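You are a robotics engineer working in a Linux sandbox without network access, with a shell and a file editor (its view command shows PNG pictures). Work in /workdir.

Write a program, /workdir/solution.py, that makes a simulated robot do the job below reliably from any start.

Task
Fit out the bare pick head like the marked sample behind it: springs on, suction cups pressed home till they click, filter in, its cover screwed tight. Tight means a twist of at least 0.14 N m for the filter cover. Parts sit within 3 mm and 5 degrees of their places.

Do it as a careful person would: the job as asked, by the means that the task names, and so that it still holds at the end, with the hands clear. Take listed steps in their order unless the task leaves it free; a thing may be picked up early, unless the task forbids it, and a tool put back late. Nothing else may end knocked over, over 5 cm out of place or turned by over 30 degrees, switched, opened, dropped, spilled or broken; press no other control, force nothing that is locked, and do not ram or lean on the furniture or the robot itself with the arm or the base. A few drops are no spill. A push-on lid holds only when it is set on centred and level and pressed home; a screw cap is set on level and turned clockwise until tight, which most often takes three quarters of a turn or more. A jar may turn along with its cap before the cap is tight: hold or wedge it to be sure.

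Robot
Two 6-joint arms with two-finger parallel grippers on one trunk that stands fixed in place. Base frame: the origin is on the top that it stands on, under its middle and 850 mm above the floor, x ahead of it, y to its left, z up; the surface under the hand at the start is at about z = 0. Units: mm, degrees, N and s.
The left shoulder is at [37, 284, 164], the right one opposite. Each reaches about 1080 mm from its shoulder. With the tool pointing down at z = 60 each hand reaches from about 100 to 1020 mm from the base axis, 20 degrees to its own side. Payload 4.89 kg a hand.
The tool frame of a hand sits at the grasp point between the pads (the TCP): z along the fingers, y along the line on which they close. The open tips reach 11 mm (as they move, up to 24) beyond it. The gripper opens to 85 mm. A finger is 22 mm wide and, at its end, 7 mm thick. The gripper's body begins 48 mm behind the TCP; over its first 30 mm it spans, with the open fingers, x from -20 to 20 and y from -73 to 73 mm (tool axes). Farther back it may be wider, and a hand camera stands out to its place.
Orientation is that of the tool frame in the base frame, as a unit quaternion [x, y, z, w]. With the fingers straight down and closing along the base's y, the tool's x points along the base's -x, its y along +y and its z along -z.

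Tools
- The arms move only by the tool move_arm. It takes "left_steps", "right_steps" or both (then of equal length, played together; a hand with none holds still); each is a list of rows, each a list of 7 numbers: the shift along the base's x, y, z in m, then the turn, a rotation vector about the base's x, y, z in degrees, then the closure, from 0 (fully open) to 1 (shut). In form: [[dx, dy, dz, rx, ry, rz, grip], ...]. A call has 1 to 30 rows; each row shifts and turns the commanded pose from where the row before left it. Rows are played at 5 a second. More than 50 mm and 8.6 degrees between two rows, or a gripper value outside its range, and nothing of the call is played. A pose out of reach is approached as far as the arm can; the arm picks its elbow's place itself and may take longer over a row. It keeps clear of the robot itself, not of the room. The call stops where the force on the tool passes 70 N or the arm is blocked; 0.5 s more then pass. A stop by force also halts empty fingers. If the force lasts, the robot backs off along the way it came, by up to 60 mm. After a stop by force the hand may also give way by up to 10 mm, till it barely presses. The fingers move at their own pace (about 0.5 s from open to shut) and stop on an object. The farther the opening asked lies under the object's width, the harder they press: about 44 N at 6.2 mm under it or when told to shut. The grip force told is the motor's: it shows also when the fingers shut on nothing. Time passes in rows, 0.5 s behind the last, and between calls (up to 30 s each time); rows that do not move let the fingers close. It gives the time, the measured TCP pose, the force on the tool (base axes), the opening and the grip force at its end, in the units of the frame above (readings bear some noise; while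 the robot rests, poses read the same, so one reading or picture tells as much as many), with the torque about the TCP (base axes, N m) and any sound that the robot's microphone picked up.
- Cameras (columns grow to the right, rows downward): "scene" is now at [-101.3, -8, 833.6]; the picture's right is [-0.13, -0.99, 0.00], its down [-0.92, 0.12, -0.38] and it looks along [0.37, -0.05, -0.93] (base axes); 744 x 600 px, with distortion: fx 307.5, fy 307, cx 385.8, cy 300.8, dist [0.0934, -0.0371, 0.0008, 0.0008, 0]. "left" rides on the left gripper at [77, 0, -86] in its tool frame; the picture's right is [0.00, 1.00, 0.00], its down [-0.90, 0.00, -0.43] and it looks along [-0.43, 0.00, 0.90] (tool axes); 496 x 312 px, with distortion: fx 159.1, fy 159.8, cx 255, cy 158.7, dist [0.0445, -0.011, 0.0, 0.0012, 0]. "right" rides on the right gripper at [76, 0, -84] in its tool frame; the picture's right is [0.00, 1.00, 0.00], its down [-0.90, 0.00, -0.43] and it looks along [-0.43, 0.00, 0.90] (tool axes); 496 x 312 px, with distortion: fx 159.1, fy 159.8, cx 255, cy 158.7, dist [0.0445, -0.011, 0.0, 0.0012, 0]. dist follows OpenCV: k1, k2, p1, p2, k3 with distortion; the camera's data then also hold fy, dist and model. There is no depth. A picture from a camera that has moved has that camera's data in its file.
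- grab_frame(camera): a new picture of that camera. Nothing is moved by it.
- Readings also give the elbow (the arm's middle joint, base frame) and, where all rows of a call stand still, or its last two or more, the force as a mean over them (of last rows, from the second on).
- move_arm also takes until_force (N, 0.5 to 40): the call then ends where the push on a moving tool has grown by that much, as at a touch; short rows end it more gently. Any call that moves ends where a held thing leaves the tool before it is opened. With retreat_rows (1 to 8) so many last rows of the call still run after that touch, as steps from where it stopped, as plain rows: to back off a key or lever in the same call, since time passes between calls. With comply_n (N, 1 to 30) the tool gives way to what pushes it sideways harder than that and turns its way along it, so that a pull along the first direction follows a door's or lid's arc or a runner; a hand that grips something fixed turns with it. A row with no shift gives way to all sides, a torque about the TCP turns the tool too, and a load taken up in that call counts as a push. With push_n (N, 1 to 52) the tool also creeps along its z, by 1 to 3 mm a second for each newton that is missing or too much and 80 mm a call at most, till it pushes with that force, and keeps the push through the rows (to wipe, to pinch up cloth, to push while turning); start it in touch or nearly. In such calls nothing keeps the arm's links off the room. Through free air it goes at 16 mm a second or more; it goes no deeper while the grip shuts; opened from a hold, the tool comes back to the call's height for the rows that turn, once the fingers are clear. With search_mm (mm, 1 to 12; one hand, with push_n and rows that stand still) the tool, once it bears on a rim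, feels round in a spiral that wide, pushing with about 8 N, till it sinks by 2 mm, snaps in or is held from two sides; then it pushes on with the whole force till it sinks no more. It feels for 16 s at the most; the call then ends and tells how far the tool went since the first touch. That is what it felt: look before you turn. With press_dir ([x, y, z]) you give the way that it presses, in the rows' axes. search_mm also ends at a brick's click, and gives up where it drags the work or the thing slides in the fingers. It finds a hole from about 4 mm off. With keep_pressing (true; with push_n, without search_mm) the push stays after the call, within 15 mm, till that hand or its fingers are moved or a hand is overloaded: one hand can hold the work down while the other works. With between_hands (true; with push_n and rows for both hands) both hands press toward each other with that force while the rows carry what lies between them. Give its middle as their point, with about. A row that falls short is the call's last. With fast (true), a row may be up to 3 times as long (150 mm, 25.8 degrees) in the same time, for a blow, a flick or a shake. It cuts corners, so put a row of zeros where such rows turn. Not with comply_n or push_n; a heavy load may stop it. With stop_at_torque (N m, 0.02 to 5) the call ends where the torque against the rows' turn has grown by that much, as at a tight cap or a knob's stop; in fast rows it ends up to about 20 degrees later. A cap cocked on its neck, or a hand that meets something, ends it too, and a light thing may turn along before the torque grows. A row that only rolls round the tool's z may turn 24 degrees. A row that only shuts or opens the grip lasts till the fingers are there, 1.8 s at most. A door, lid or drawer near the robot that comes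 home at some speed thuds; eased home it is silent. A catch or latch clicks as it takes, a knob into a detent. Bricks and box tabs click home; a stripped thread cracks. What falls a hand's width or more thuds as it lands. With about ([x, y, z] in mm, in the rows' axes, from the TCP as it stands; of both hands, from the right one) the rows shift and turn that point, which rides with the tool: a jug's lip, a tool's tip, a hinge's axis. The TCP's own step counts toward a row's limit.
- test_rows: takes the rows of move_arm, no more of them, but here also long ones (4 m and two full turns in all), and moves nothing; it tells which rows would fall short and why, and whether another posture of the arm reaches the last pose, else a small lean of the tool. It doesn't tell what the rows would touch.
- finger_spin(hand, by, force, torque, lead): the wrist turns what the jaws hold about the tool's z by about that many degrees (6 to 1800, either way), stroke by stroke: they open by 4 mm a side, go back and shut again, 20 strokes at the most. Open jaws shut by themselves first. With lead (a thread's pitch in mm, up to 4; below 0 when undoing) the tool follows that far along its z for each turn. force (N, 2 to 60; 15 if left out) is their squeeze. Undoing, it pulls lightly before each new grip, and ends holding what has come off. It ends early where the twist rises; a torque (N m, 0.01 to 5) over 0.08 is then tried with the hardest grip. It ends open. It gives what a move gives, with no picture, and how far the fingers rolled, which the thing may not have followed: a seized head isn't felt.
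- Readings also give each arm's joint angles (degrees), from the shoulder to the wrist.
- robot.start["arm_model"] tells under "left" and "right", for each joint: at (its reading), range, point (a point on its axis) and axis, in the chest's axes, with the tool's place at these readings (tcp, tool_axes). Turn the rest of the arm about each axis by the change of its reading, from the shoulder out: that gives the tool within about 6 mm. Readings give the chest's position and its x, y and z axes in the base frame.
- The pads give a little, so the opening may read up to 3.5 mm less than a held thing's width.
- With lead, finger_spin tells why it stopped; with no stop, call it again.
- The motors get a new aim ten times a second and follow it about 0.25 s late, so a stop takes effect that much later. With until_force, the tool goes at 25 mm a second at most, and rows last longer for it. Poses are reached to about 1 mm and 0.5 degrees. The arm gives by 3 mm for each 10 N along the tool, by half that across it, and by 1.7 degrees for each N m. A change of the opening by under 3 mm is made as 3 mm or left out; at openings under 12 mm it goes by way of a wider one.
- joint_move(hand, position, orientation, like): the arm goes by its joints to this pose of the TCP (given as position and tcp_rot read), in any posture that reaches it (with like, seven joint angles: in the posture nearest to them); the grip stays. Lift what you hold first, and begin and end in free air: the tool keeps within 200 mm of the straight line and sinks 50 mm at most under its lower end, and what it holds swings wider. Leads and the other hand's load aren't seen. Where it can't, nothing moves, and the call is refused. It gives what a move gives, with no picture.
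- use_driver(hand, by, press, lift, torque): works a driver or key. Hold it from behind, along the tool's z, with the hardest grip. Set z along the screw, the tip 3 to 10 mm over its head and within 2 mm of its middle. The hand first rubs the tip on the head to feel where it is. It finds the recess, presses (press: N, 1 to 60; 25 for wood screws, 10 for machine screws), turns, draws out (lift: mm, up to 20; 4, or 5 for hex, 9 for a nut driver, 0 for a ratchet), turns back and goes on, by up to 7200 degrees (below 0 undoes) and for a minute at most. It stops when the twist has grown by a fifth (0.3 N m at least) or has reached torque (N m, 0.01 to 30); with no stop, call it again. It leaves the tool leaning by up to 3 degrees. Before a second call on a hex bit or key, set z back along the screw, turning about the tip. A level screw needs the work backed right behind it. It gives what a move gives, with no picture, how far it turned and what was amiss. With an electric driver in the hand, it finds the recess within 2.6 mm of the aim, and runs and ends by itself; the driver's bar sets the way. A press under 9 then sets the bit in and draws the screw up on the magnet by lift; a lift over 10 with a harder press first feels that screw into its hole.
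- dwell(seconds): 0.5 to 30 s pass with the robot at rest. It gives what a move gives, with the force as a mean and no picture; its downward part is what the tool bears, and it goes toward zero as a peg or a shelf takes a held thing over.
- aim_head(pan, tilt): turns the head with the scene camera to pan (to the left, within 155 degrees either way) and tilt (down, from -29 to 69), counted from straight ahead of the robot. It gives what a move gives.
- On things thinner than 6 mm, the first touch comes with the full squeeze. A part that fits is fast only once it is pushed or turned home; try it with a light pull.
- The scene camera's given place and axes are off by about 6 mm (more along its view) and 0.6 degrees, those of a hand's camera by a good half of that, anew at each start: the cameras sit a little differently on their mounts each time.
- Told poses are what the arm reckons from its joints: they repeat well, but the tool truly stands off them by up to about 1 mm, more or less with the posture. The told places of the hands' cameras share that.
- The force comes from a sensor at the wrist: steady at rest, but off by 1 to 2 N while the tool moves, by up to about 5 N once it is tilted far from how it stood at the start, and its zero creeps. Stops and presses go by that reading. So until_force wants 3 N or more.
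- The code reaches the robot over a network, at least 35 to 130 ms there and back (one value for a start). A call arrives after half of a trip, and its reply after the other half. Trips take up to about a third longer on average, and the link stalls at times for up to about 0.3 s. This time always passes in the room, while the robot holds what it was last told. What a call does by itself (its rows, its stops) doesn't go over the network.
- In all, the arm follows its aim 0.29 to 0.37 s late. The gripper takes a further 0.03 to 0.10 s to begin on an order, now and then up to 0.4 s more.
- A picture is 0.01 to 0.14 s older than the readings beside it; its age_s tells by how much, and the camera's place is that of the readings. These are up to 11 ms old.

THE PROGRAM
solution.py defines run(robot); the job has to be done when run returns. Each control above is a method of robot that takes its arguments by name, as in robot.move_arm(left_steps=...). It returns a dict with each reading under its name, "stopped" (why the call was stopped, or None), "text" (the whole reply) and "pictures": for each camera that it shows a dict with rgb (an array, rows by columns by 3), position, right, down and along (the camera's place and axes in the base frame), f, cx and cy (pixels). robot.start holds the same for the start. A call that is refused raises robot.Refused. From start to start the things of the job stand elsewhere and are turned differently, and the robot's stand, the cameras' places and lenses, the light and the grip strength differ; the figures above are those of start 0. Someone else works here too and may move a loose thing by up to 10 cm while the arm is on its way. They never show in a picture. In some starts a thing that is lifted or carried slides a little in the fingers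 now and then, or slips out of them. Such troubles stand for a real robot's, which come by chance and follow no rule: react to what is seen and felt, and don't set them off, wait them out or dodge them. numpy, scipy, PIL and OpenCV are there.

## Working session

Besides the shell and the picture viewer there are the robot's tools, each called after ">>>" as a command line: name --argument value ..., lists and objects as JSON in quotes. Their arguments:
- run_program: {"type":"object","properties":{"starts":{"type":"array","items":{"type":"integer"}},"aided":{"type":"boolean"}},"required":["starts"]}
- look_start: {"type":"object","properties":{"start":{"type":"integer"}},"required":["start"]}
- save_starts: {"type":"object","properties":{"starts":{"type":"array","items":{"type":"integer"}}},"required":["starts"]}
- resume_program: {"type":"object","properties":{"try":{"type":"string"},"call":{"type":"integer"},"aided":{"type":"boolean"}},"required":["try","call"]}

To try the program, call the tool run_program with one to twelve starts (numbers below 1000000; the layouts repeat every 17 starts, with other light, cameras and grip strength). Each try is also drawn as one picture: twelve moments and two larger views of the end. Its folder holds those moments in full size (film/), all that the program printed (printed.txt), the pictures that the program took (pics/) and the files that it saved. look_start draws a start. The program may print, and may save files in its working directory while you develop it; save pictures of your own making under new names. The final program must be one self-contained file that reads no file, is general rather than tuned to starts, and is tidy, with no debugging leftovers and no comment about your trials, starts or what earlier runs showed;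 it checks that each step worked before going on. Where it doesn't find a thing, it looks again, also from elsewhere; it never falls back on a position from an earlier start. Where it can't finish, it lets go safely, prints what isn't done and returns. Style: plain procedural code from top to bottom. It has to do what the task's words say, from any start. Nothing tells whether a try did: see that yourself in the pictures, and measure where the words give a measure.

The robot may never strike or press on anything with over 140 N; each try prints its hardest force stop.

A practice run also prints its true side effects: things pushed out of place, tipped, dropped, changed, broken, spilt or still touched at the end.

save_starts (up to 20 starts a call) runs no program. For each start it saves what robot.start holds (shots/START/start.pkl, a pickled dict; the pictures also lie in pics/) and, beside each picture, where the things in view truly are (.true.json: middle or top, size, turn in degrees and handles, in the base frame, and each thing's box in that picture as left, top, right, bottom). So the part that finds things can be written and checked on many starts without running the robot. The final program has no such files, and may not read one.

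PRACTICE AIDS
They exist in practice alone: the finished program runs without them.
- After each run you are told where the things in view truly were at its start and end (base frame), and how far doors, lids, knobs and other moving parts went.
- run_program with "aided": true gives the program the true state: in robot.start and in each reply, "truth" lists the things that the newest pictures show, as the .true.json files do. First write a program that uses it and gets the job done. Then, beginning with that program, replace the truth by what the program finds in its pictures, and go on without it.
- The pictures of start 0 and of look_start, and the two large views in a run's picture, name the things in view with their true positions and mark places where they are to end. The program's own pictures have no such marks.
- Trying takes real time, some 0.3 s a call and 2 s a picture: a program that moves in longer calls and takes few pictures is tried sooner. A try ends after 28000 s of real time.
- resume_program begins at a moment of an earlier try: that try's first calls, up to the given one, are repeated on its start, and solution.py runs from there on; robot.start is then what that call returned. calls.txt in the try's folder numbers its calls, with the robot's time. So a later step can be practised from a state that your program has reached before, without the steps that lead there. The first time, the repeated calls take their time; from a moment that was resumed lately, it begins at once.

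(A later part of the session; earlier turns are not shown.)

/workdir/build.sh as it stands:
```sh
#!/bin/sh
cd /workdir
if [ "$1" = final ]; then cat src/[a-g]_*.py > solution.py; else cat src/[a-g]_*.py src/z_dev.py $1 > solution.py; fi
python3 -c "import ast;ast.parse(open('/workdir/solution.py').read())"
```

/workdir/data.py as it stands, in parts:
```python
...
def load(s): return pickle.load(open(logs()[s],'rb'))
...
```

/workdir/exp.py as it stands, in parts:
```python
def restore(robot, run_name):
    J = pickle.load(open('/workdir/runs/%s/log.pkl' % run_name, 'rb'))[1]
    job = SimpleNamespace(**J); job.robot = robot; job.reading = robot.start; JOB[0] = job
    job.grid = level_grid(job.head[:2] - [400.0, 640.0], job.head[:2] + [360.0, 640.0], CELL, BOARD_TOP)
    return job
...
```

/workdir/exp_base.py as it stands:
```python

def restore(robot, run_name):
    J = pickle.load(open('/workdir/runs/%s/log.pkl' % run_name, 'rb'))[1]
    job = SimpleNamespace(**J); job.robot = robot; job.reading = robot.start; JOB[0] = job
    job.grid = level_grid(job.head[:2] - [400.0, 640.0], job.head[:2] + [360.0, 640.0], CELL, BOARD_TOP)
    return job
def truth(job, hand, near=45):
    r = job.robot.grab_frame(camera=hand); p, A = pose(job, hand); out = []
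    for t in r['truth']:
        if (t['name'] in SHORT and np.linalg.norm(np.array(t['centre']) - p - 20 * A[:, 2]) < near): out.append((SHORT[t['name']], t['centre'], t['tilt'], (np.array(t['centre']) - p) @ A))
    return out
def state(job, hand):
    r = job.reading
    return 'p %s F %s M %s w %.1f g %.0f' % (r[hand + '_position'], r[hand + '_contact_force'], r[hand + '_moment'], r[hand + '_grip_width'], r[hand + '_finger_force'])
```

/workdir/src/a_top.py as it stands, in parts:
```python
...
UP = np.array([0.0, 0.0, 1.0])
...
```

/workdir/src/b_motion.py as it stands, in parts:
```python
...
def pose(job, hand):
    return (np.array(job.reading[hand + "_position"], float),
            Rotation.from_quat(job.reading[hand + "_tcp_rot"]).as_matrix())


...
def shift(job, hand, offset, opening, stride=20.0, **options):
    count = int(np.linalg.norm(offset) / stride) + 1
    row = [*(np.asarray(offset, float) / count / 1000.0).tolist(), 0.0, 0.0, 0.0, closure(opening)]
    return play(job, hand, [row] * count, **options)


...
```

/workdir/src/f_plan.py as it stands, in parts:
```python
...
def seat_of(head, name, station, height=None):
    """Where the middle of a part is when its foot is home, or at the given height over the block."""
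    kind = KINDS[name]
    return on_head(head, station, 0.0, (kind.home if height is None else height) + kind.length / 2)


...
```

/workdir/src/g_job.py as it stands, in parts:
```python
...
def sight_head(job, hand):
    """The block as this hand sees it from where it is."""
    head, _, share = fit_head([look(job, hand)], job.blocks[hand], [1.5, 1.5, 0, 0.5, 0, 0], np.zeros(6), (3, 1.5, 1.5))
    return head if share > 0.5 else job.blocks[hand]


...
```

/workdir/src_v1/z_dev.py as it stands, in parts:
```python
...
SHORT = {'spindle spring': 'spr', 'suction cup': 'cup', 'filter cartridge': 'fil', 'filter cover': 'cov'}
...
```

```bash
cd /workdir && cat > t_n.py <<'EOF'
import glob,re,sys
for f in sorted(sum((glob.glob('runs/%s*/notes.txt'%p) for p in sys.argv[1:]),[])):
    L=open(f).read().splitlines(); pk=None
    for l in L:
        m=re.search(r'pick (\w+) .*True <cup \[(.*?)\] (\S+)> w (\S+) F (\S+) yaw (\S+) tilt (\S+)',l)
        if m: pk=m; ih=''
        if 'true in hand cup' in l: ih=l.split('cup')[1]
        if 'carry' in l and '->' in l: cy=l.split('->')[1]
        if pk and ('mount' in l and 'stops' in l or 'does not go on' in l):
            print(f[5:16],pk[1][0],'w',pk[4],'F',pk[5],cy,ih.split('model')[0],l.split('None')[-1][-45:]); pk=None
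        if 'pick' in l and '<spring' in l: pk=None
EOF
python t_n.py 030 033 | sed 's/  */ /g'; python - <<'EOF'
import numpy as np
h=np.load('/workdir/runs/039_start87/hops.npy'); np.set_printoptions(precision=1,suppress=True,linewidth=200)
print(h[27:54,[0,1,3,4,5]].T)
EOF
```

```text
030_start70 r w 13.7 F 8 [277.4 81.1 86.4] yaw 45 tilt 12 [-0.3 0.4 18.4] tilt 0 mount RAISED Mishap('the cup does not go on')
030_start70 r w 13.7 F 9 [274.7 78.4 87.7] yaw 45 tilt -0 [ 0.4 0.8 20.5] tilt 0 stops [89, 88]
030_start70 r w 14.0 F 8 [274.4 26.2 88.7] yaw 45 tilt 0 [-0.2 0.7 20.6] tilt 3 stops [99, 87]
030_start70 r w 13.7 F 8 [275.9 -23.2 85.9] yaw 60 tilt 12 [-0.3 0.1 17.8] tilt 0 stops [87, 85]
030_start72 r w 13.2 F 11 [276.8 77.8 88. ] yaw 45 tilt -0 [ 0.5 1.1 22.5] tilt 0 stops [91, 90]
030_start72 r w 13.5 F 10 [276.5 25.6 87.9] yaw 45 tilt 0 [ 1. 1.3 19. ] tilt 1 stops [89, 88]
030_start72 r w 13.5 F 10 [278.1 -23.5 86.7] yaw 60 tilt 12 [ 0. 0.4 19.1] tilt 0 stops [88, 86]
030_start73 r w 14.0 F 7 [274.9 77.8 87.9] yaw 45 tilt 0 [ 1.2 -0. 19.4] tilt 1 stops [96, 84]
030_start73 r w 14.0 F 7 [275.2 26.1 88. ] yaw 45 tilt -0 [ 0.2 0. 19.9] tilt 0 stops [98, 86]
030_start73 r w 14.0 F 7 [275.6 -25.2 87.8] yaw 60 tilt 0 [ 0.7 0.4 19.4] tilt 0 stops [96, 84]
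030_start74 l w 13.6 F 10 [227.1 127.1 88.4] yaw -30 tilt -0 [ 1.4 0.4 20.5] tilt 0 stops [97, 87]
030_start74 r w 13.6 F 9 [226.2 76.3 88.1] yaw 60 tilt 0 [ 0.2 -0.3 19.5] tilt 0 stops [96, 88]
030_start74 r w 13.6 F 10 [227.6 26.8 86.9] yaw 60 tilt 12 [ 1.3 0.1 19.5] tilt 0 stops [88, 87]
030_start75 r w 13.2 F 11 [281. 84.8 85.7] yaw 45 tilt 32 [-1.6 -0.2 20.2] tilt 1 stops [96, 85]
030_start75 r w 13.2 F 11 [274.8 26.5 87.9] yaw 45 tilt -0 [ 0.3 -0.6 19.9] tilt 0 stops [89, 88]
030_start75 r w 12.8 F 11 [274.8 -25.4 87.7] yaw 60 tilt 0 [ 0.2 0.5 19.1] tilt 1 stops [89, 88]
030_start76 r w 13.2 F 10 [274.4 79.2 87.8] yaw 45 tilt 0 [ 0.9 -0.3 18.5] tilt 0 stops [89, 87]
030_start76 r w 12.8 F 12 [277.1 29.6 87. ] yaw 45 tilt 12 [ 0. -0.8 18.3] tilt 1 stops [94, 86]
030_start76 r w 13.2 F 12 [275.2 -24.3 88.1] yaw 60 tilt 0 [ 0.5 -0.3 18.9] tilt 1 stops [96, 88]
030_start77 r w 13.2 F 12 [274.8 128.9 88.6] yaw 60 tilt 0 [ 0.4 -0.5 19.5] tilt 0 stops [98, 87]
030_start77 r w 13.2 F 10 [275. 76.7 88.5] yaw 45 tilt -0 [ 1. 0.2 20. ] tilt 0 stops [98, 88]
030_start77 r w 13.2 F 10 [275.3 24.9 87.6] yaw 60 tilt 0 [ 0.7 0.2 19.4] tilt 0 stops [89, 87]
030_start78 r w 13.9 F 7 [275.1 78.6 88. ] yaw 45 tilt -0 [ 0.2 -0.9 19.2] tilt 0 stops [98, 86]
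030_start78 r w 14.3 F 7 [275.2 26.7 88.7] yaw 45 tilt 0 [ 1. -0. 21.2] tilt 1 stops [98, 87]
030_start78 r w 13.9 F 8 [274.8 -25.9 88.7] yaw 60 tilt -0 [-0.6 0.3 20.1] tilt 2 stops [89, 86]
030_start79 r w 13.5 F 9 [274.5 177.5 88.8] yaw 60 tilt -0 [-0.3 -0.3 20.5] tilt 2 stops [98, 88]
030_start79 r w 13.5 F 9 [274.5 125.4 88.9] yaw 60 tilt -0 [ 0.6 0. 20.4] tilt 0 stops [90, 89]
030_start79 l w 13.5 F 10 [274.7 73.2 88.6] yaw -60 tilt -0 [-0.2 -0.2 20.3] tilt 0 stops [90, 88]
030_start80 l w 13.1 F 10 [275. 378.1 88.3] yaw 60 tilt 0 [-0.8 0. 19.7] tilt 0 stops [97, 87]
030_start80 l w 13.1 F 10 [275.2 326.3 88.4] yaw 15 tilt 0 [ 0.7 -0.4 20.4] tilt 1 stops [90, 89]
030_start80 l w 13.1 F 10 [275.1 273.9 88.5] yaw -60 tilt 0 [ 0.1 0.2 20.1] tilt 0 stops [90, 88]
030_start81 r w 13.7 F 10 [275. 178.4 88.9] yaw 61 tilt 0 [ 0.8 -0.1 20.9] tilt 1 stops [90, 89]
030_start81 r w 13.2 F 11 [274.8 125.9 87.9] yaw 60 tilt -0 [ 0.6 -0.1 19.2] tilt 0 stops [89, 88]
030_start81 r w 13.2 F 10 [274.6 73.4 88.4] yaw 60 tilt 0 [-1.1 0.4 19.5] tilt 0 stops [96, 88]
030_start82 r w 12.6 F 13 [277.2 81. 86.5] yaw 45 tilt 12 [-0.3 0.5 18.2] tilt 1 stops [97, 85]
030_start82 r w 13.3 F 12 [275.4 27.3 88.9] yaw 45 tilt 0 [ 1.4 0.1 19.5] tilt 1 stops [98, 87]
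030_start82 r w 12.9 F 13 [276.8 -21.8 86.2] yaw 60 tilt 12 [ 0.7 -0.1 18.1] tilt 0 stops [87, 86]
033_start84 r w 11.9 F 26 [225.7 78.3 87.7] yaw 60 tilt -0 [ 0.4 -0.4 19.4] tilt 0 stops [89, 88]
033_start84 l w 11.9 F 28 [225.9 26.2 88.2] yaw -45 tilt -0 [ 0.6 -0.1 20. ] tilt 0 stops [98, 88]
033_start84 r w 11.9 F 25 [225.8 -25.2 88.4] yaw 60 tilt 0 [ 0.7 -0.4 20.6] tilt 2 stops [90, 88]
033_start85 r w 12.0 F 27 [279.9 84. 85.7] yaw 45 tilt 32 [-1.6 -0.1 18.8] tilt 0 stops [96, 85]
033_start85 r w 11.5 F 31 [274.2 26.3 88.6] yaw 45 tilt -0 [ 0.4 -0.2 20.7] tilt 1 stops [99, 89]
033_start85 l w 11.5 F 26 [274.2 -26.4 88. ] yaw -60 tilt 0 [ 1.6 -0.2 19.3] tilt 0 stops [89, 88]
033_start87 r w 11.6 F 38 [277.1 81. 87.3] yaw 45 tilt 12 [-0.7 -0.6 18.6] tilt 0 mount RAISED Mishap('the cup does not go on')
033_start87 r w 11.6 F 37 [274.3 78.1 87.8] yaw 45 tilt -0 [-0.5 0.2 19.4] tilt 1 stops [90, 88]
033_start87 l w 11.2 F 32 [274.5 25.8 88.3] yaw -45 tilt 0 [ 0.7 -0.1 19.3] tilt 0 stops [90, 88]
033_start87 r w 11.6 F 39 [276. -23.1 87. ] yaw 60 tilt 12 [-0.9 0.2 18.2] tilt 0 stops [96, 87]
033_start88 r w 12.7 F 14 [276. 128.5 88.1] yaw 60 tilt -0 [ 0.1 -0.1 19.9] tilt 0 stops [98, 87]
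033_start88 r w 12.7 F 13 [275.7 76. 88.3] yaw 45 tilt -0 [ 0.5 -0.1 20.1] tilt 1 stops [99, 88]
033_start88 r w 12.7 F 16 [275.5 23.7 87.7] yaw 60 tilt 0 [ 0.4 0.2 19. ] tilt 0 stops [88, 87]
033_start90 r w 12.0 F 24 [275.7 77.9 88. ] yaw 45 tilt 0 [ 0.4 -0.1 20.2] tilt 0 stops [98, 88]
033_start90 r w 12.5 F 20 [276.3 26.6 88.3] yaw 45 tilt 0 [ 1.8 -0.5 19.1] tilt 0 stops [98, 87, 87, 95, 87, 87, 98, 87]
033_start90 r w 12.5 F 20 [276. -25.6 87.8] yaw 60 tilt -0 [ 1.4 0.5 19.2] tilt 0 stops [96, 87]
033_start91 r w 12.9 F 15 [226.2 128.4 88.2] yaw 60 tilt 0 [-0.3 0.3 19.8] tilt 0 stops [98, 86]
033_start91 r w 12.6 F 15 [225.9 76. 88. ] yaw 60 tilt -0 [-0.6 0.7 19.1] tilt 1 stops [97, 87]
033_start91 r w 12.9 F 13 [227.9 27.7 86.6] yaw 60 tilt 12 [ 0.8 0.2 19.4] tilt 0 stops [88, 86]
033_start92 r w 12.5 F 21 [281.7 83.6 86.3] yaw 45 tilt 32 [-1.7 0.5 19.2] tilt 0 mount RAISED Mishap('the cup does not go on')
033_start92 r w 11.8 F 32 [276.2 78.2 88.7] yaw 45 tilt -0 [ 1.1 -0.7 19.7] tilt 1 stops [98, 98, 87, 97, 88, 87, 97, 87]
033_start92 r w 12.2 F 22 [276.2 26.1 88.6] yaw 45 tilt -0 [ 0.2 -0.5 20.4] tilt 1 stops [99, 97, 87]
[[-0.2 -1.5 -0.3 -0.3 -1.6  0.1 -0.2 -0.6 -0.8 -0.3  0.5 -0.4 -0.5  0.6 -0.4  0.6 -0.5  0.5  1.   0.9  0.8  0.4  0.5  1.8  0.5  0.8  0.7]
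 [-3.  -1.8 -2.  -1.2 -0.3  1.3  1.3  2.3  3.5 -3.2 -2.2 -1.5 -0.3 -0.1  1.   2.1  1.9  2.9 -3.  -1.9 -1.9 -0.2 -0.4  1.1  1.8  1.9  3.3]
 [-0.1 -1.3 -0.3 -0.4 -1.6 -0.3 -0.9 -0.5 -0.8 -0.6  0.9 -0.5 -0.6  0.7 -0.6  0.6 -0.6  0.6  0.9  0.8  0.7  0.4  0.7  1.4  0.6  0.6  0.7]
 [-2.9 -2.  -2.1 -1.1 -0.2  1.2  0.9  2.5  3.6 -3.1 -2.4 -1.4 -0.2 -0.3  1.   2.1  2.   2.8 -2.8 -1.9 -2.1 -0.3 -0.4  1.1  1.8  1.9  3.2]
 [10.2 10.  10.2 10.2 10.1 10.3 10.3 10.1 10.2 10.   9.9 10.1 10.2 10.  10.1 10.1 10.1 10.  10.2 10.  10.2 10.  10.  10.  10.  10.   9.9]]
```

```bash
cd /workdir && cat > e1.py <<'EOF'
def heads(job, hand):
    r = job.robot.grab_frame(camera=hand)
    return [(t['name'][:12], t['centre'], t.get('tilt'), t.get('yaw')) for t in r['truth'] if ('bare' in t['name']) or (t['name'] in SHORT and np.linalg.norm(np.array(t['centre'])[:2] - job.P[:2]) < 15)]
def _run(robot):
    name = {368:'033_start92', 664:'033_start92'}.get(int(robot.start['t']), '033_start87')
    job = restore(robot, name); hand='right'; job.active=hand; job.clicked=False
    mid = {368:[-2.6,0,19.9], 664:[0.7,0,20.7]}.get(int(robot.start['t']), [0.1,0,19.7])
    axes = pose(job,hand)[1]; sh=5.0
    seat = seat_of(sight_head(job, hand), 'cup', 78.0); job.P=seat
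    home = seat - axes @ np.array(mid)
    print('seat',seat,'home',home, heads(job,hand))
    r = job.robot.grab_frame(camera=hand); print([t for t in r['truth'] if t['name'] in ('suction cup','bare pick head') ])
    out=[]; rng=np.random.default_rng(0)
    for k in range(50):
            d=np.array([0.9,-0.5])+rng.uniform(-1,1,2)
            shift(job,hand,home+[*d,13.0]-pose(job,hand)[0],sh)
            p0=pose(job,hand)[0]-home
            st=shift(job, hand, (5.0-p0[2]) * UP, sh, 1.5, until_force=4.0 if k<30 else 9.0)
            p=pose(job,hand)[0]-home
            out.append((*p0,*p,st)); print(k,p,st,job.reading[hand+'_contact_force'], heads(job,hand)[1:2] if k%10==0 or p[2]<9 else '')
            if job.clicked: print('CLICK',p); return
            shift(job,hand,(13.0-p[2])*UP,sh)
    print(heads(job,hand)); np.save('hops.npy',np.array(out))
EOF
cat exp_base.py e1.py > exp.py; ./build.sh exp.py
```

```text
(no output)
```

>>> resume_program --try "033_start87" --call 285 --aided true

```text
start 87: the program ran to its end; ended at 506 s after 176 calls; force stops 0; side effects: ph cup1 is still touched; picture: runs/040_start87/film.png
truly, at the start (base frame, mm): spindle spring middle [202.0, 248.0, 23.0], turned -91.0 degrees; spindle spring middle [204.0, 169.0, 23.0], turned 138.0 degrees; spindle spring middle [123.0, 49.0, 15.0], turned 18.0 degrees; filter cartridge middle [341.0, -47.0, 13.0], turned 27.0 degrees; suction cup middle [149.0, -114.0, 10.0], turned 137.0 degrees; suction cup middle [120.0, -193.0, 10.0], turned -127.0 degrees; suction cup middle [196.0, -287.0, 10.0], turned -79.0 degrees; filter cover middle [334.0, -191.0, 19.0], turned -156.0 degrees; main switch middle [528.0, -295.0, 66.0], turned to 90.0 degrees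 (shut 0.0, open 90.0); speed dial middle [528.0, -375.0, 66.0], turned to 0.0 degrees (shut -60.0, open 60.0); direction switch middle [528.0, -455.0, 66.0], turned to 45.0 degrees (shut -45.0, open 45.0); start button middle [462.0, -295.0, 62.0], slid to -0.0 (shut 0.0, open 4.0); stop button middle [462.0, -375.0, 62.0], slid to -0.0 (shut 0.0, open 4.0); zero button middle [462.0, -455.0, 62.0], slid to -0.0 (shut 0.0, open 4.0); black plastic tray middle [731.0, 50.0, 11.0], turned -91.0 degrees; hood lamp switch middle [528.0, -560.0, 66.0], turned to 90.0 degrees (shut 0.0, open 90.0)
truly, at the end (base frame, mm): spindle spring middle [276.0, 26.0, 43.0], turned -150.0 degrees; spindle spring middle [276.0, 79.0, 43.0], turned 110.0 degrees; spindle spring middle [276.0, -25.0, 43.0], turned 65.0 degrees; filter cartridge middle [341.0, -47.0, 13.0], turned 27.0 degrees; suction cup middle [149.0, -114.0, 10.0], turned 137.0 degrees; suction cup middle [276.0, 78.0, 81.0], turned -122.0 degrees; suction cup middle [196.0, -287.0, 10.0], turned -79.0 degrees; filter cover middle [334.0, -191.0, 19.0], turned -156.0 degrees; bare pick head middle [275.0, 0.0, 37.0], turned -90.0 degrees; peg board middle [201.0, 204.0, 9.0], turned -91.0 degrees; tarnished contact middle [465.0, -91.0, 5.0], turned -95.0 degrees; tarnished contact middle [465.0, -125.0, 5.0], turned 80.0 degrees; yellow rework tray middle [450.0, -140.0, 14.0], turned -90.0 degrees; tarnished contact middle [430.0, -157.0, 5.0], turned -90.0 degrees; tarnished contact middle [438.0, -189.0, 5.0], turned 86.0 degrees; copper contact middle [440.0, 356.0, 5.0], turned 81.0 degrees
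truly, parts that move: main switch turns from 0 (shut) to 90 (open) degrees: 90 at the start, 90 to 90 on the way, 90 at the end; speed dial turns from -60 (shut) to 60 (open) degrees: 0 at the start, 0 to 0 on the way, 0 at the end; direction switch turns from -45 (shut) to 45 (open) degrees: 45 at the start, 45 to 45 on the way, 45 at the end; start button slides from 0 (shut) to 4 (open) mm: -0 at the start, -0 to -0 on the way, -0 at the end; stop button slides from 0 (shut) to 4 (open) mm: -0 at the start, -0 to -0 on the way, -0 at the end; zero button slides from 0 (shut) to 4 (open) mm: -0 at the start, -0 to -0 on the way, -0 at the end; hood lamp switch turns from 0 (shut) to 90 (open) degrees: 90 at the start, 90 to 90 on the way, 90 at the end
1] 
18 [ 1.   0.6 10.2] True [0.3, 0.3, 0.7] 
19 [ 2.4 -0.5 10. ] True [0.2, 0.3, 0.9] 
20 [ 1.  -0.8 10. ] True [-0.2, 0.3, 0.5] [('suction cup', [276.0, 78.0, 78.0], 0, -124.0)]
21 [ 1.  -0.7 10.1] True [-0.4, 0.2, 0.7] 
22 [ 0.9  0.1 10.1] True [-0.4, 0.1, 1.0] 
23 [-0.1  0.  10. ] True [0.3, 0.8, 1.0] 
24 [-0.3 -0.1 10. ] True [-0.1, 0.5, 1.0] 
25 [ 2.1 -1.  10. ] True [-0.1, 0.4, 0.2] 
26 [ 1.1 -1.1 10.1] True [0.0, -0.3, 0.4] 
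27 [-0.1 -1.3 10.2] True [-0.3, -0.2, 0.6] 
28 [ 1.4 -0.1 10.2] True [0.1, 0.4, 0.4] 
29 [ 0.5 -1.1 10.2] True [0.1, 0.6, 0.7] 
30 [ 0.7 -1.2 10. ] True [0.9, 0.5, 0.7] [('suction cup', [275.0, 78.0, 78.0], 0, -123.0)]
31 [ 0.3 -0.2  9.6] True [0.1, 0.7, -0.1] 
32 [ 0.3 -0.4  5.4] False [-0.4, 0.7, 0.3] [('suction cup', [275.0, 79.0, 74.0], 0, -122.0)]
33 [-0.   0.   4.6] False [-0.1, 0.2, 0.2] [('suction cup', [275.0, 79.0, 73.0], 1, -122.0)]
34 [ 0.6 -0.5  4.7] False [-0.5, 0.4, 0.2] [('suction cup', [275.0, 78.0, 73.0], 0, -122.0)]
35 [0.8 0.  5.5] False [-1.2, -0.1, 0.6] [('suction cup', [276.0, 79.0, 74.0], 1, -122.0)]
36 [1.1 0.2 4.3] False [-0.5, -1.5, 0.5] [('suction cup', [276.0, 79.0, 73.0], 1, -122.0)]
37 [ 0.9 -0.8  6.2] False [-0.5, 0.2, 0.9] [('suction cup', [276.0, 78.0, 74.0], 1, -122.0)]
38 [1.1 0.2 5. ] False [-0.5, -2.7, 1.7] [('suction cup', [276.0, 79.0, 73.0], 1, -122.0)]
39 [ 1.5 -0.3  5.4] False [-3.5, -0.3, 1.7] [('suction cup', [276.0, 79.0, 74.0], 1, -122.0)]
40 [ 1.5 -0.4  4.9] False [-0.2, 0.4, 0.8] [('suction cup', [276.0, 78.0, 73.0], 1, -122.0)]
41 [ 0.7 -0.1  4.9] False [-0.1, 0.5, 0.1] [('suction cup', [275.0, 79.0, 73.0], 1, -122.0)]
42 [0.7 0.  4.9] False [0.1, 0.5, 0.5] [('suction cup', [275.0, 79.0, 73.0], 1, -122.0)]
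43 [1.3 0.1 4.2] False [-1.0, -0.4, 0.5] [('suction cup', [276.0, 79.0, 73.0], 1, -122.0)]
44 [0.3 0.  5.2] False [-0.2, -0.1, 0.0] [('suction cup', [275.0, 79.0, 74.0], 1, -122.0)]
45 [1.2 0.2 6.6] False [-0.6, -1.4, 1.2] [('suction cup', [276.0, 79.0, 75.0], 1, -122.0)]
46 [ 0.3 -0.2  5.4] False [0.4, 0.2, 0.2] [('suction cup', [275.0, 79.0, 74.0], 1, -122.0)]
47 [1.1 0.3 8. ] True [-1.1, -0.6, -0.5] [('suction cup', [276.0, 79.0, 77.0], 1, -122.0)]
48 [0.6 0.2 4.7] False [-0.2, 0.3, -0.2] [('suction cup', [275.0, 79.0, 73.0], 1, -122.0)]
49 [ 1.2 -0.4  5.2] False [-0.2, 0.6, 0.3] [('suction cup', [276.0, 79.0, 74.0], 1, -122.0)]
[('spindle spri', [276.0, 79.0, 43.0], 0, 110.0), ('suction cup', [276.0, 78.0, 81.0], 1, -122.0), ('bare pick he', [275.0, 0.0, 37.0], 0, -90.0)]
```

```bash
cd /workdir && cat > e1.py <<'EOF'
def heads(job, hand):
    r = job.robot.grab_frame(camera=hand)
    return [(t['name'][:12], t['centre'], t.get('tilt'), t.get('yaw')) for t in r['truth'] if ('bare' in t['name']) or (t['name'] in SHORT and np.linalg.norm(np.array(t['centre'])[:2] - job.P[:2]) < 15)]
def _run(robot):
    name = {368:'033_start92', 664:'033_start92'}.get(int(robot.start['t']), '033_start87')
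    job = restore(robot, name); hand='right'; job.active=hand; job.clicked=False
    mid = {368:[-2.6,0,19.9], 664:[0.7,0,20.7]}.get(int(robot.start['t']), [0.1,0,19.7])
    axes = pose(job,hand)[1]; sh=5.0
    seat = seat_of(sight_head(job, hand), 'cup', 78.0); job.P=seat
    home = seat - axes @ np.array(mid)
    print('seat',seat,'home',home, heads(job,hand))
    out=[]; rng=np.random.default_rng(1); c=np.array([0.9,-0.3]) if name.endswith('87') else np.array([-0.9,0.3])
    for k in range(150):
            d=c+rng.uniform(-2.2,2.2,2); F=(4.0,8.0,12.0)[k%3]
            shift(job,hand,home+[*d,13.0]-pose(job,hand)[0],sh)
            p0=pose(job,hand)[0]-home
            st=shift(job, hand, (5.0-p0[2]) * UP, sh, 1.5, until_force=F)
            p=pose(job,hand)[0]-home
            out.append((*p0,*p,st,F))
            if k%30==0: print(k,heads(job,hand))
            if job.clicked: print('CLICK',p); break
            shift(job,hand,(13.0-p[2])*UP,sh)
    print(heads(job,hand)); np.save('hops.npy',np.array(out))
EOF
cat exp_base.py e1.py > exp.py; ./build.sh exp.py
cat > t_o.py <<'EOF'
import numpy as np,cv2,sys
rows=[]
for r in sys.argv[1:]:
    h=np.load('/workdir/runs/%s/hops.npy'%r); ims=[]
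    for F in np.unique(h[:,7]):
        im=np.full((400,400,3),255,np.uint8)
        for g in range(-4,5): cv2.line(im,(200+50*g,0),(200+50*g,399),(220,)*3 if g else (120,)*3); cv2.line(im,(0,200+50*g),(399,200+50*g),(220,)*3 if g else (120,)*3)
        for k,e in enumerate(h):
            if e[7]==F:
                c=(int(200+50*e[0]),int(200-50*e[1])); cv2.circle(im,c,6,(0,160,0) if e[5]<7 else (0,200,255) if e[5]<8.5 else (0,0,255),-1); cv2.putText(im,str(k),(c[0]+6,c[1]),0,0.3,(0,0,0))
        cv2.putText(im,str(F),(5,15),0,0.5,(0,0,0)); ims.append(im)
    rows.append(np.hstack(ims)); print(np.round(h[:,5],1))
cv2.imwrite('view/a.png',np.vstack(rows))
EOF
```

```text
(no output)
```

>>> resume_program --try "033_start87" --call 285 --aided true

```text
start 87: the program ran to its end; ended at 854 s after 458 calls; force stops 0; side effects: ph cup1 is still touched; picture: runs/041_start87/film.png
truly, at the start (base frame, mm): spindle spring middle [202.0, 248.0, 23.0], turned -91.0 degrees; spindle spring middle [204.0, 169.0, 23.0], turned 138.0 degrees; spindle spring middle [123.0, 49.0, 15.0], turned 18.0 degrees; filter cartridge middle [341.0, -47.0, 13.0], turned 27.0 degrees; suction cup middle [149.0, -114.0, 10.0], turned 137.0 degrees; suction cup middle [120.0, -193.0, 10.0], turned -127.0 degrees; suction cup middle [196.0, -287.0, 10.0], turned -79.0 degrees; filter cover middle [334.0, -191.0, 19.0], turned -156.0 degrees; main switch middle [528.0, -295.0, 66.0], turned to 90.0 degrees (shut 0.0, open 90.0); speed dial middle [528.0, -375.0, 66.0], turned to 0.0 degrees (shut -60.0, open 60.0); direction switch middle [528.0, -455.0, 66.0], turned to 45.0 degrees (shut -45.0, open 45.0); start button middle [462.0, -295.0, 62.0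], slid to -0.0 (shut 0.0, open 4.0); stop button middle [462.0, -375.0, 62.0], slid to -0.0 (shut 0.0, open 4.0); zero button middle [462.0, -455.0, 62.0], slid to -0.0 (shut 0.0, open 4.0); black plastic tray middle [731.0, 50.0, 11.0], turned -91.0 degrees; hood lamp switch middle [528.0, -560.0, 66.0], turned to 90.0 degrees (shut 0.0, open 90.0)
truly, at the end (base frame, mm): spindle spring middle [274.0, 25.0, 43.0], turned -150.0 degrees; spindle spring middle [274.0, 77.0, 43.0], turned 112.0 degrees; spindle spring middle [274.0, -26.0, 43.0], turned 64.0 degrees; filter cartridge middle [341.0, -47.0, 13.0], turned 27.0 degrees; suction cup middle [149.0, -114.0, 10.0], turned 137.0 degrees; suction cup middle [274.0, 77.0, 80.0], turned -121.0 degrees; suction cup middle [196.0, -287.0, 10.0], turned -79.0 degrees; filter cover middle [334.0, -191.0, 19.0], turned -156.0 degrees; bare pick head middle [275.0, -1.0, 37.0], turned -90.0 degrees; peg board middle [201.0, 204.0, 9.0], turned -91.0 degrees; tarnished contact middle [465.0, -91.0, 5.0], turned -95.0 degrees; tarnished contact middle [465.0, -125.0, 5.0], turned 80.0 degrees; yellow rework tray middle [450.0, -140.0, 14.0], turned -90.0 degrees; tarnished contact middle [430.0, -157.0, 5.0], turned -90.0 degrees; tarnished contact middle [438.0, -189.0, 5.0], turned 86.0 degrees; copper contact middle [440.0, 356.0, 5.0], turned 81.0 degrees
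truly, parts that move: main switch turns from 0 (shut) to 90 (open) degrees: 90 at the start, 90 to 90 on the way, 90 at the end; speed dial turns from -60 (shut) to 60 (open) degrees: 0 at the start, 0 to 0 on the way, 0 at the end; direction switch turns from -45 (shut) to 45 (open) degrees: 45 at the start, 45 to 45 on the way, 45 at the end; start button slides from 0 (shut) to 4 (open) mm: -0 at the start, -0 to -0 on the way, -0 at the end; stop button slides from 0 (shut) to 4 (open) mm: -0 at the start, -0 to -0 on the way, -0 at the end; zero button slides from 0 (shut) to 4 (open) mm: -0 at the start, -0 to -0 on the way, -0 at the end; hood lamp switch turns from 0 (shut) to 90 (open) degrees: 90 at the start, 90 to 90 on the way, 90 at the end
seat [274.1  78.3  68. ] home [277.1  81.3  87.2] [('spindle spri', [274.0, 79.0, 43.0], 0, 111.0), ('suction cup', [274.0, 79.0, 89.0], 0, -126.0), ('bare pick he', [275.0, 0.0, 37.0], 0, -90.0)]
0 [('spindle spri', [274.0, 79.0, 43.0], 0, 111.0), ('suction cup', [276.0, 80.0, 78.0], 0, -126.0), ('bare pick he', [275.0, 0.0, 37.0], 0, -90.0)]
30 [('spindle spri', [276.0, 79.0, 43.0], 0, 111.0), ('suction cup', [275.0, 77.0, 78.0], 1, -122.0), ('bare pick he', [275.0, 0.0, 37.0], 0, -90.0)]
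60 [('spindle spri', [275.0, 78.0, 43.0], 0, 111.0), ('suction cup', [276.0, 81.0, 78.0], 1, -122.0), ('bare pick he', [275.0, 0.0, 37.0], 0, -90.0)]
90 [('spindle spri', [275.0, 78.0, 43.0], 0, 111.0), ('suction cup', [277.0, 78.0, 78.0], 1, -121.0), ('bare pick he', [275.0, 0.0, 37.0], 0, -90.0)]
120 [('spindle spri', [274.0, 78.0, 43.0], 0, 111.0), ('suction cup', [274.0, 77.0, 74.0], 2, -121.0), ('bare pick he', [275.0, 0.0, 37.0], 0, -90.0)]
[('spindle spri', [274.0, 77.0, 43.0], 0, 112.0), ('suction cup', [274.0, 77.0, 80.0], 2, -121.0), ('bare pick he', [275.0, -1.0, 37.0], 0, -90.0)]
```

>>> resume_program --try "033_start92" --call 287 --aided true

```text
start 92: the program ran to its end; ended at 906 s after 458 calls; force stops 0; side effects: ph cup2 is still touched; picture: runs/042_start92/film.png
truly, at the start (base frame, mm): spindle spring middle [253.0, 354.0, 15.0], turned 110.0 degrees; spindle spring middle [295.0, 236.0, 23.0], turned -74.0 degrees; spindle spring middle [316.0, 151.0, 7.0], turned 16.0 degrees; filter cartridge middle [183.0, 227.0, 13.0], turned 169.0 degrees; suction cup middle [159.0, -126.0, 10.0], turned -59.0 degrees; suction cup middle [259.0, -260.0, 10.0], turned 42.0 degrees; filter cover middle [332.0, -207.0, 19.0], turned -99.0 degrees; main switch middle [528.0, -295.0, 66.0], turned to 90.0 degrees (shut 0.0, open 90.0); start button middle [462.0, -295.0, 62.0], slid to -0.0 (shut 0.0, open 4.0); copper contact middle [500.0, 354.0, 5.0], turned 81.0 degrees; copper contact middle [500.0, 388.0, 5.0], turned -95.0 degrees; tarnished contact middle [465.0, -125.0, 5.0], turned 80.0 degrees; yellow rework tray middle [450.0, -140.0, 14.0], turned -90.0 degrees; copper contact middle [470.0, 354.0,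 5.0], turned 97.0 degrees; copper contact middle [470.0, 389.0, 5.0], turned -81.0 degrees; blue parts tray middle [470.0, 405.0, 14.0], turned -90.0 degrees
truly, at the end (base frame, mm): spindle spring middle [274.0, 26.0, 43.0], turned -22.0 degrees; spindle spring middle [274.0, 78.0, 43.0], turned -121.0 degrees; spindle spring middle [274.0, -26.0, 43.0], turned 46.0 degrees; filter cartridge middle [183.0, 227.0, 13.0], turned 169.0 degrees; suction cup middle [159.0, -126.0, 10.0], turned -59.0 degrees; suction cup middle [259.0, -260.0, 10.0], turned 42.0 degrees; suction cup middle [273.0, 77.0, 80.0], turned -90.0 degrees; filter cover middle [332.0, -207.0, 19.0], turned -99.0 degrees; bare pick head middle [275.0, 0.0, 37.0], turned -90.0 degrees; peg board middle [295.0, 236.0, 9.0], turned -74.0 degrees; tarnished contact middle [465.0, -91.0, 5.0], turned -95.0 degrees; tarnished contact middle [465.0, -125.0, 5.0], turned 80.0 degrees; yellow rework tray middle [450.0, -140.0, 14.0], turned -90.0 degrees; tarnished contact middle [430.0, -157.0, 5.0], turned -90.0 degrees; tarnished contact middle [438.0, -189.0, 5.0], turned 86.0 degrees; copper contact middle [440.0, 356.0, 5.0], turned 81.0 degrees
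truly, parts that move: main switch turns from 0 (shut) to 90 (open) degrees: 90 at the start, 90 to 90 on the way, 90 at the end; start button slides from 0 (shut) to 4 (open) mm: -0 at the start, -0 to -0 on the way, -0 at the end
seat [276.1  77.7  68. ] home [282.1  83.6  86.3] [('spindle spri', [275.0, 78.0, 43.0], 0, -120.0), ('suction cup', [275.0, 78.0, 89.0], 0, -85.0), ('bare pick he', [275.0, 0.0, 37.0], 0, -90.0)]
0 [('spindle spri', [275.0, 78.0, 43.0], 0, -120.0), ('suction cup', [275.0, 80.0, 78.0], 0, -85.0), ('bare pick he', [275.0, 0.0, 37.0], 0, -90.0)]
30 [('spindle spri', [276.0, 78.0, 43.0], 0, -120.0), ('suction cup', [274.0, 76.0, 78.0], 0, -88.0), ('bare pick he', [275.0, 0.0, 37.0], 0, -90.0)]
60 [('spindle spri', [276.0, 77.0, 43.0], 0, -120.0), ('suction cup', [276.0, 79.0, 78.0], 1, -89.0), ('bare pick he', [275.0, -1.0, 37.0], 0, -90.0)]
90 [('spindle spri', [275.0, 77.0, 43.0], 0, -121.0), ('suction cup', [276.0, 77.0, 73.0], 1, -90.0), ('bare pick he', [275.0, 0.0, 37.0], 0, -90.0)]
120 [('spindle spri', [275.0, 78.0, 43.0], 0, -121.0), ('suction cup', [274.0, 77.0, 79.0], 1, -90.0), ('bare pick he', [275.0, 0.0, 37.0], 0, -90.0)]
[('spindle spri', [274.0, 78.0, 43.0], 0, -121.0), ('suction cup', [273.0, 77.0, 80.0], 3, -90.0), ('bare pick he', [275.0, 0.0, 37.0], 0, -90.0)]
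```

```bash
cd /workdir && python t_o.py 041_start87 042_start92
```

```text
[10.1 10.   5.  10.1 10.1  9.9 10.2  4.5  5.4  5.1 10.2 10.  10.1 10.
  9.9 10.2  9.8  9.7 10.   9.9 10.1  8.4  5.9  5.2 10.1  8.8  9.7  9.9
 10.1  5.4 10.1  7.8  9.8 10.  10.1  5.1  9.9 10.1  9.9  9.9 10.  10.
 10.1 10.   5.2  9.9  9.9  5.3  8.3 10.1  9.9  9.8 10.   5.7 10.   6.1
 10.  10.   4.9  9.9 10.   9.9  5.   5.2  5.5  9.8 10.   9.9  9.7  8.6
  6.2  5.1 10.  10.  10.2  9.9  9.9  9.6  5.5 10.  10.   9.8  5.3  9.6
 10.   9.9  4.9  4.6  8.3  9.8 10.2  9.8  6.4  9.9  9.9  9.8  9.1  8.9
  4.5  4.7  5.2  9.8  9.8 10.1  9.9 10.   9.7  5.3  6.2  9.9  9.8  4.5
  9.9  6.2  8.4  5.2 10.  10.   9.9  9.8  5.2 10.1  5.5  4.9  9.8 10.
 10.   5.2  6.6  5.1  9.9  4.9 10.2 10.2  9.8  6.5 10.   5.9 10.   6.9
  9.9  9.7 10.1  9.5  9.8 10.  10.   9.9  7.8  6.8]
[ 9.5  9.4  9.6  9.6  9.6  9.6  9.5  9.6  9.4  9.5  9.6  9.3  9.5  9.4
  9.5  9.5  9.4  9.5  9.5  9.4  5.   9.1  9.5  4.8  9.5  9.3  9.6  9.5
  9.5  5.1  9.4  4.6  5.9  9.4  9.4  9.4  9.3  9.5  9.5  9.3  4.8  4.7
  9.4  9.3  5.2  7.7  9.6  5.1  9.4  4.6  4.3  9.4  4.2  4.   9.3  9.6
  9.3  9.4  4.9  5.6  9.4  5.7  5.6  9.4  4.7  5.1  9.3  9.3  9.   7.7
  9.5  9.7  5.5  4.   9.4  9.4  9.2  5.9  9.3  5.   9.1  4.7  9.4 10.1
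 10.7 10.6  5.5  5.3  5.9 10.6  5.3 10.7 10.8 10.6 10.4  5.2  9.3 10.7
  4.5 10.6  5.5  5.3 10.2  5.3 10.5 10.8  5.   5.6 10.6  4.6 10.5 10.6
 10.7 10.8 10.9 10.6  5.5  8.7  8.6 10.5 11.7 11.3 11.6 11.6  4.3 11.5
  4.7  4.5 11.7 10.2  4.2 11.7 11.7  5.6 11.5 10.2 11.3 11.6 11.6 11.7
 11.7 10.3 11.5 11.  10.4 11.8 11.4 10.9  4.3 11.6]
```

View /workdir/view/a.png

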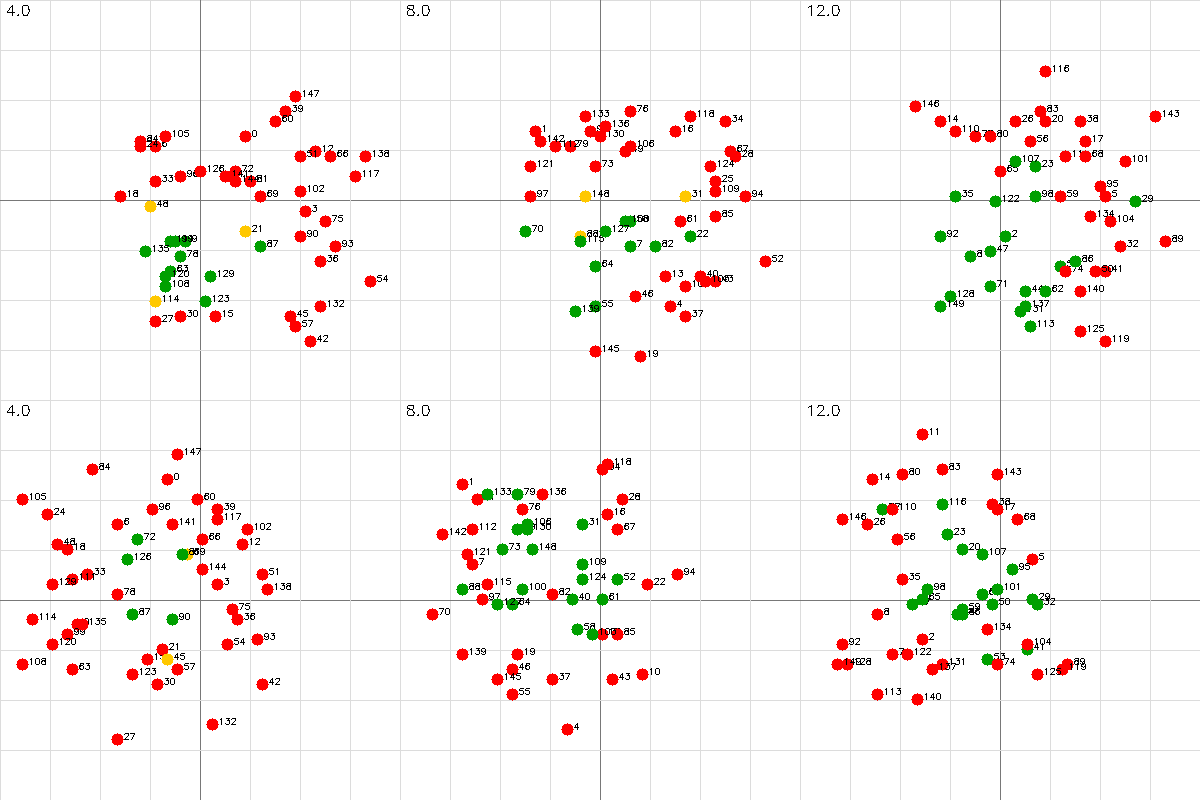

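```bash
cd /workdir && for r in runs/033_*; do echo -n "$r "; grep -o "True <[a-z]* \[[^]]*\] [-0-9.]*> w [0-9.]* F [0-9]*" $r/notes.txt | sed 's/True <\([a-z]*\).* w /\1 /' | awk '{printf "%s:%s/%s ", substr($1,1,2),$2,$4}'; echo; done; grep -h "mount .* stops" runs/030_*/notes.txt runs/033_*/notes.txt | grep -o "stops.*" | grep -v "8[4-9]\]\|90\]" | awk -F, '{print NF}' | sort -n | uniq -c
```

```text
runs/033_start83 sp:13.6/26 sp:13.6/26 
runs/033_start84 sp:13.6/28 sp:13.3/28 sp:13.9/26 sp:13.9/27 sp:13.6/27 sp:13.6/27 cu:11.6/24 cu:11.9/26 cu:11.9/27 cu:11.9/26 cu:11.9/28 cu:11.9/25 fi:17.7/27 
runs/033_start85 sp:14.1/32 sp:14.1/33 sp:14.1/32 sp:14.1/26 sp:14.1/38 cu:12.0/27 cu:11.5/31 cu:12.0/26 cu:11.5/26 cu:11.5/27 cu:11.5/26 fi:17.6/26 fi:17.2/28 co:31.9/29 
runs/033_start86 sp:13.9/27 sp:13.9/28 sp:13.7/27 
runs/033_start87 sp:14.0/24 sp:13.6/38 sp:13.6/33 sp:13.6/27 cu:11.6/38 cu:11.6/37 cu:11.6/37 cu:11.2/32 cu:11.6/39 fi:17.2/27 fi:18.1/38 co:32.3/30 co:33.2/37 co:32.1/30 
runs/033_start88 sp:13.5/13 sp:14.0/21 sp:13.5/21 sp:14.0/20 cu:12.7/14 cu:12.7/13 cu:12.7/16 fi:17.6/21 co:32.4/20 co:32.1/20 co:32.7/20 
runs/033_start89 sp:13.6/32 sp:14.0/40 sp:13.1/31 
runs/033_start90 sp:14.0/27 sp:13.5/22 sp:14.0/26 sp:13.5/22 cu:12.0/24 cu:12.5/20 cu:12.5/20 fi:17.9/21 co:32.8/24 co:32.8/24 
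runs/033_start91 sp:14.1/21 sp:13.3/13 sp:14.1/20 sp:14.1/21 sp:14.1/21 cu:12.9/15 cu:12.9/14 cu:12.9/13 cu:12.9/15 cu:12.9/14 cu:12.6/15 cu:12.9/13 fi:18.1/21 co:32.9/20 co:32.9/20 
runs/033_start92 sp:14.1/22 sp:14.1/22 sp:13.3/32 sp:14.1/18 cu:12.5/21 cu:12.5/19 cu:11.8/32 cu:12.2/22 
     32 1
     58 2
      1 4
      2 7
```

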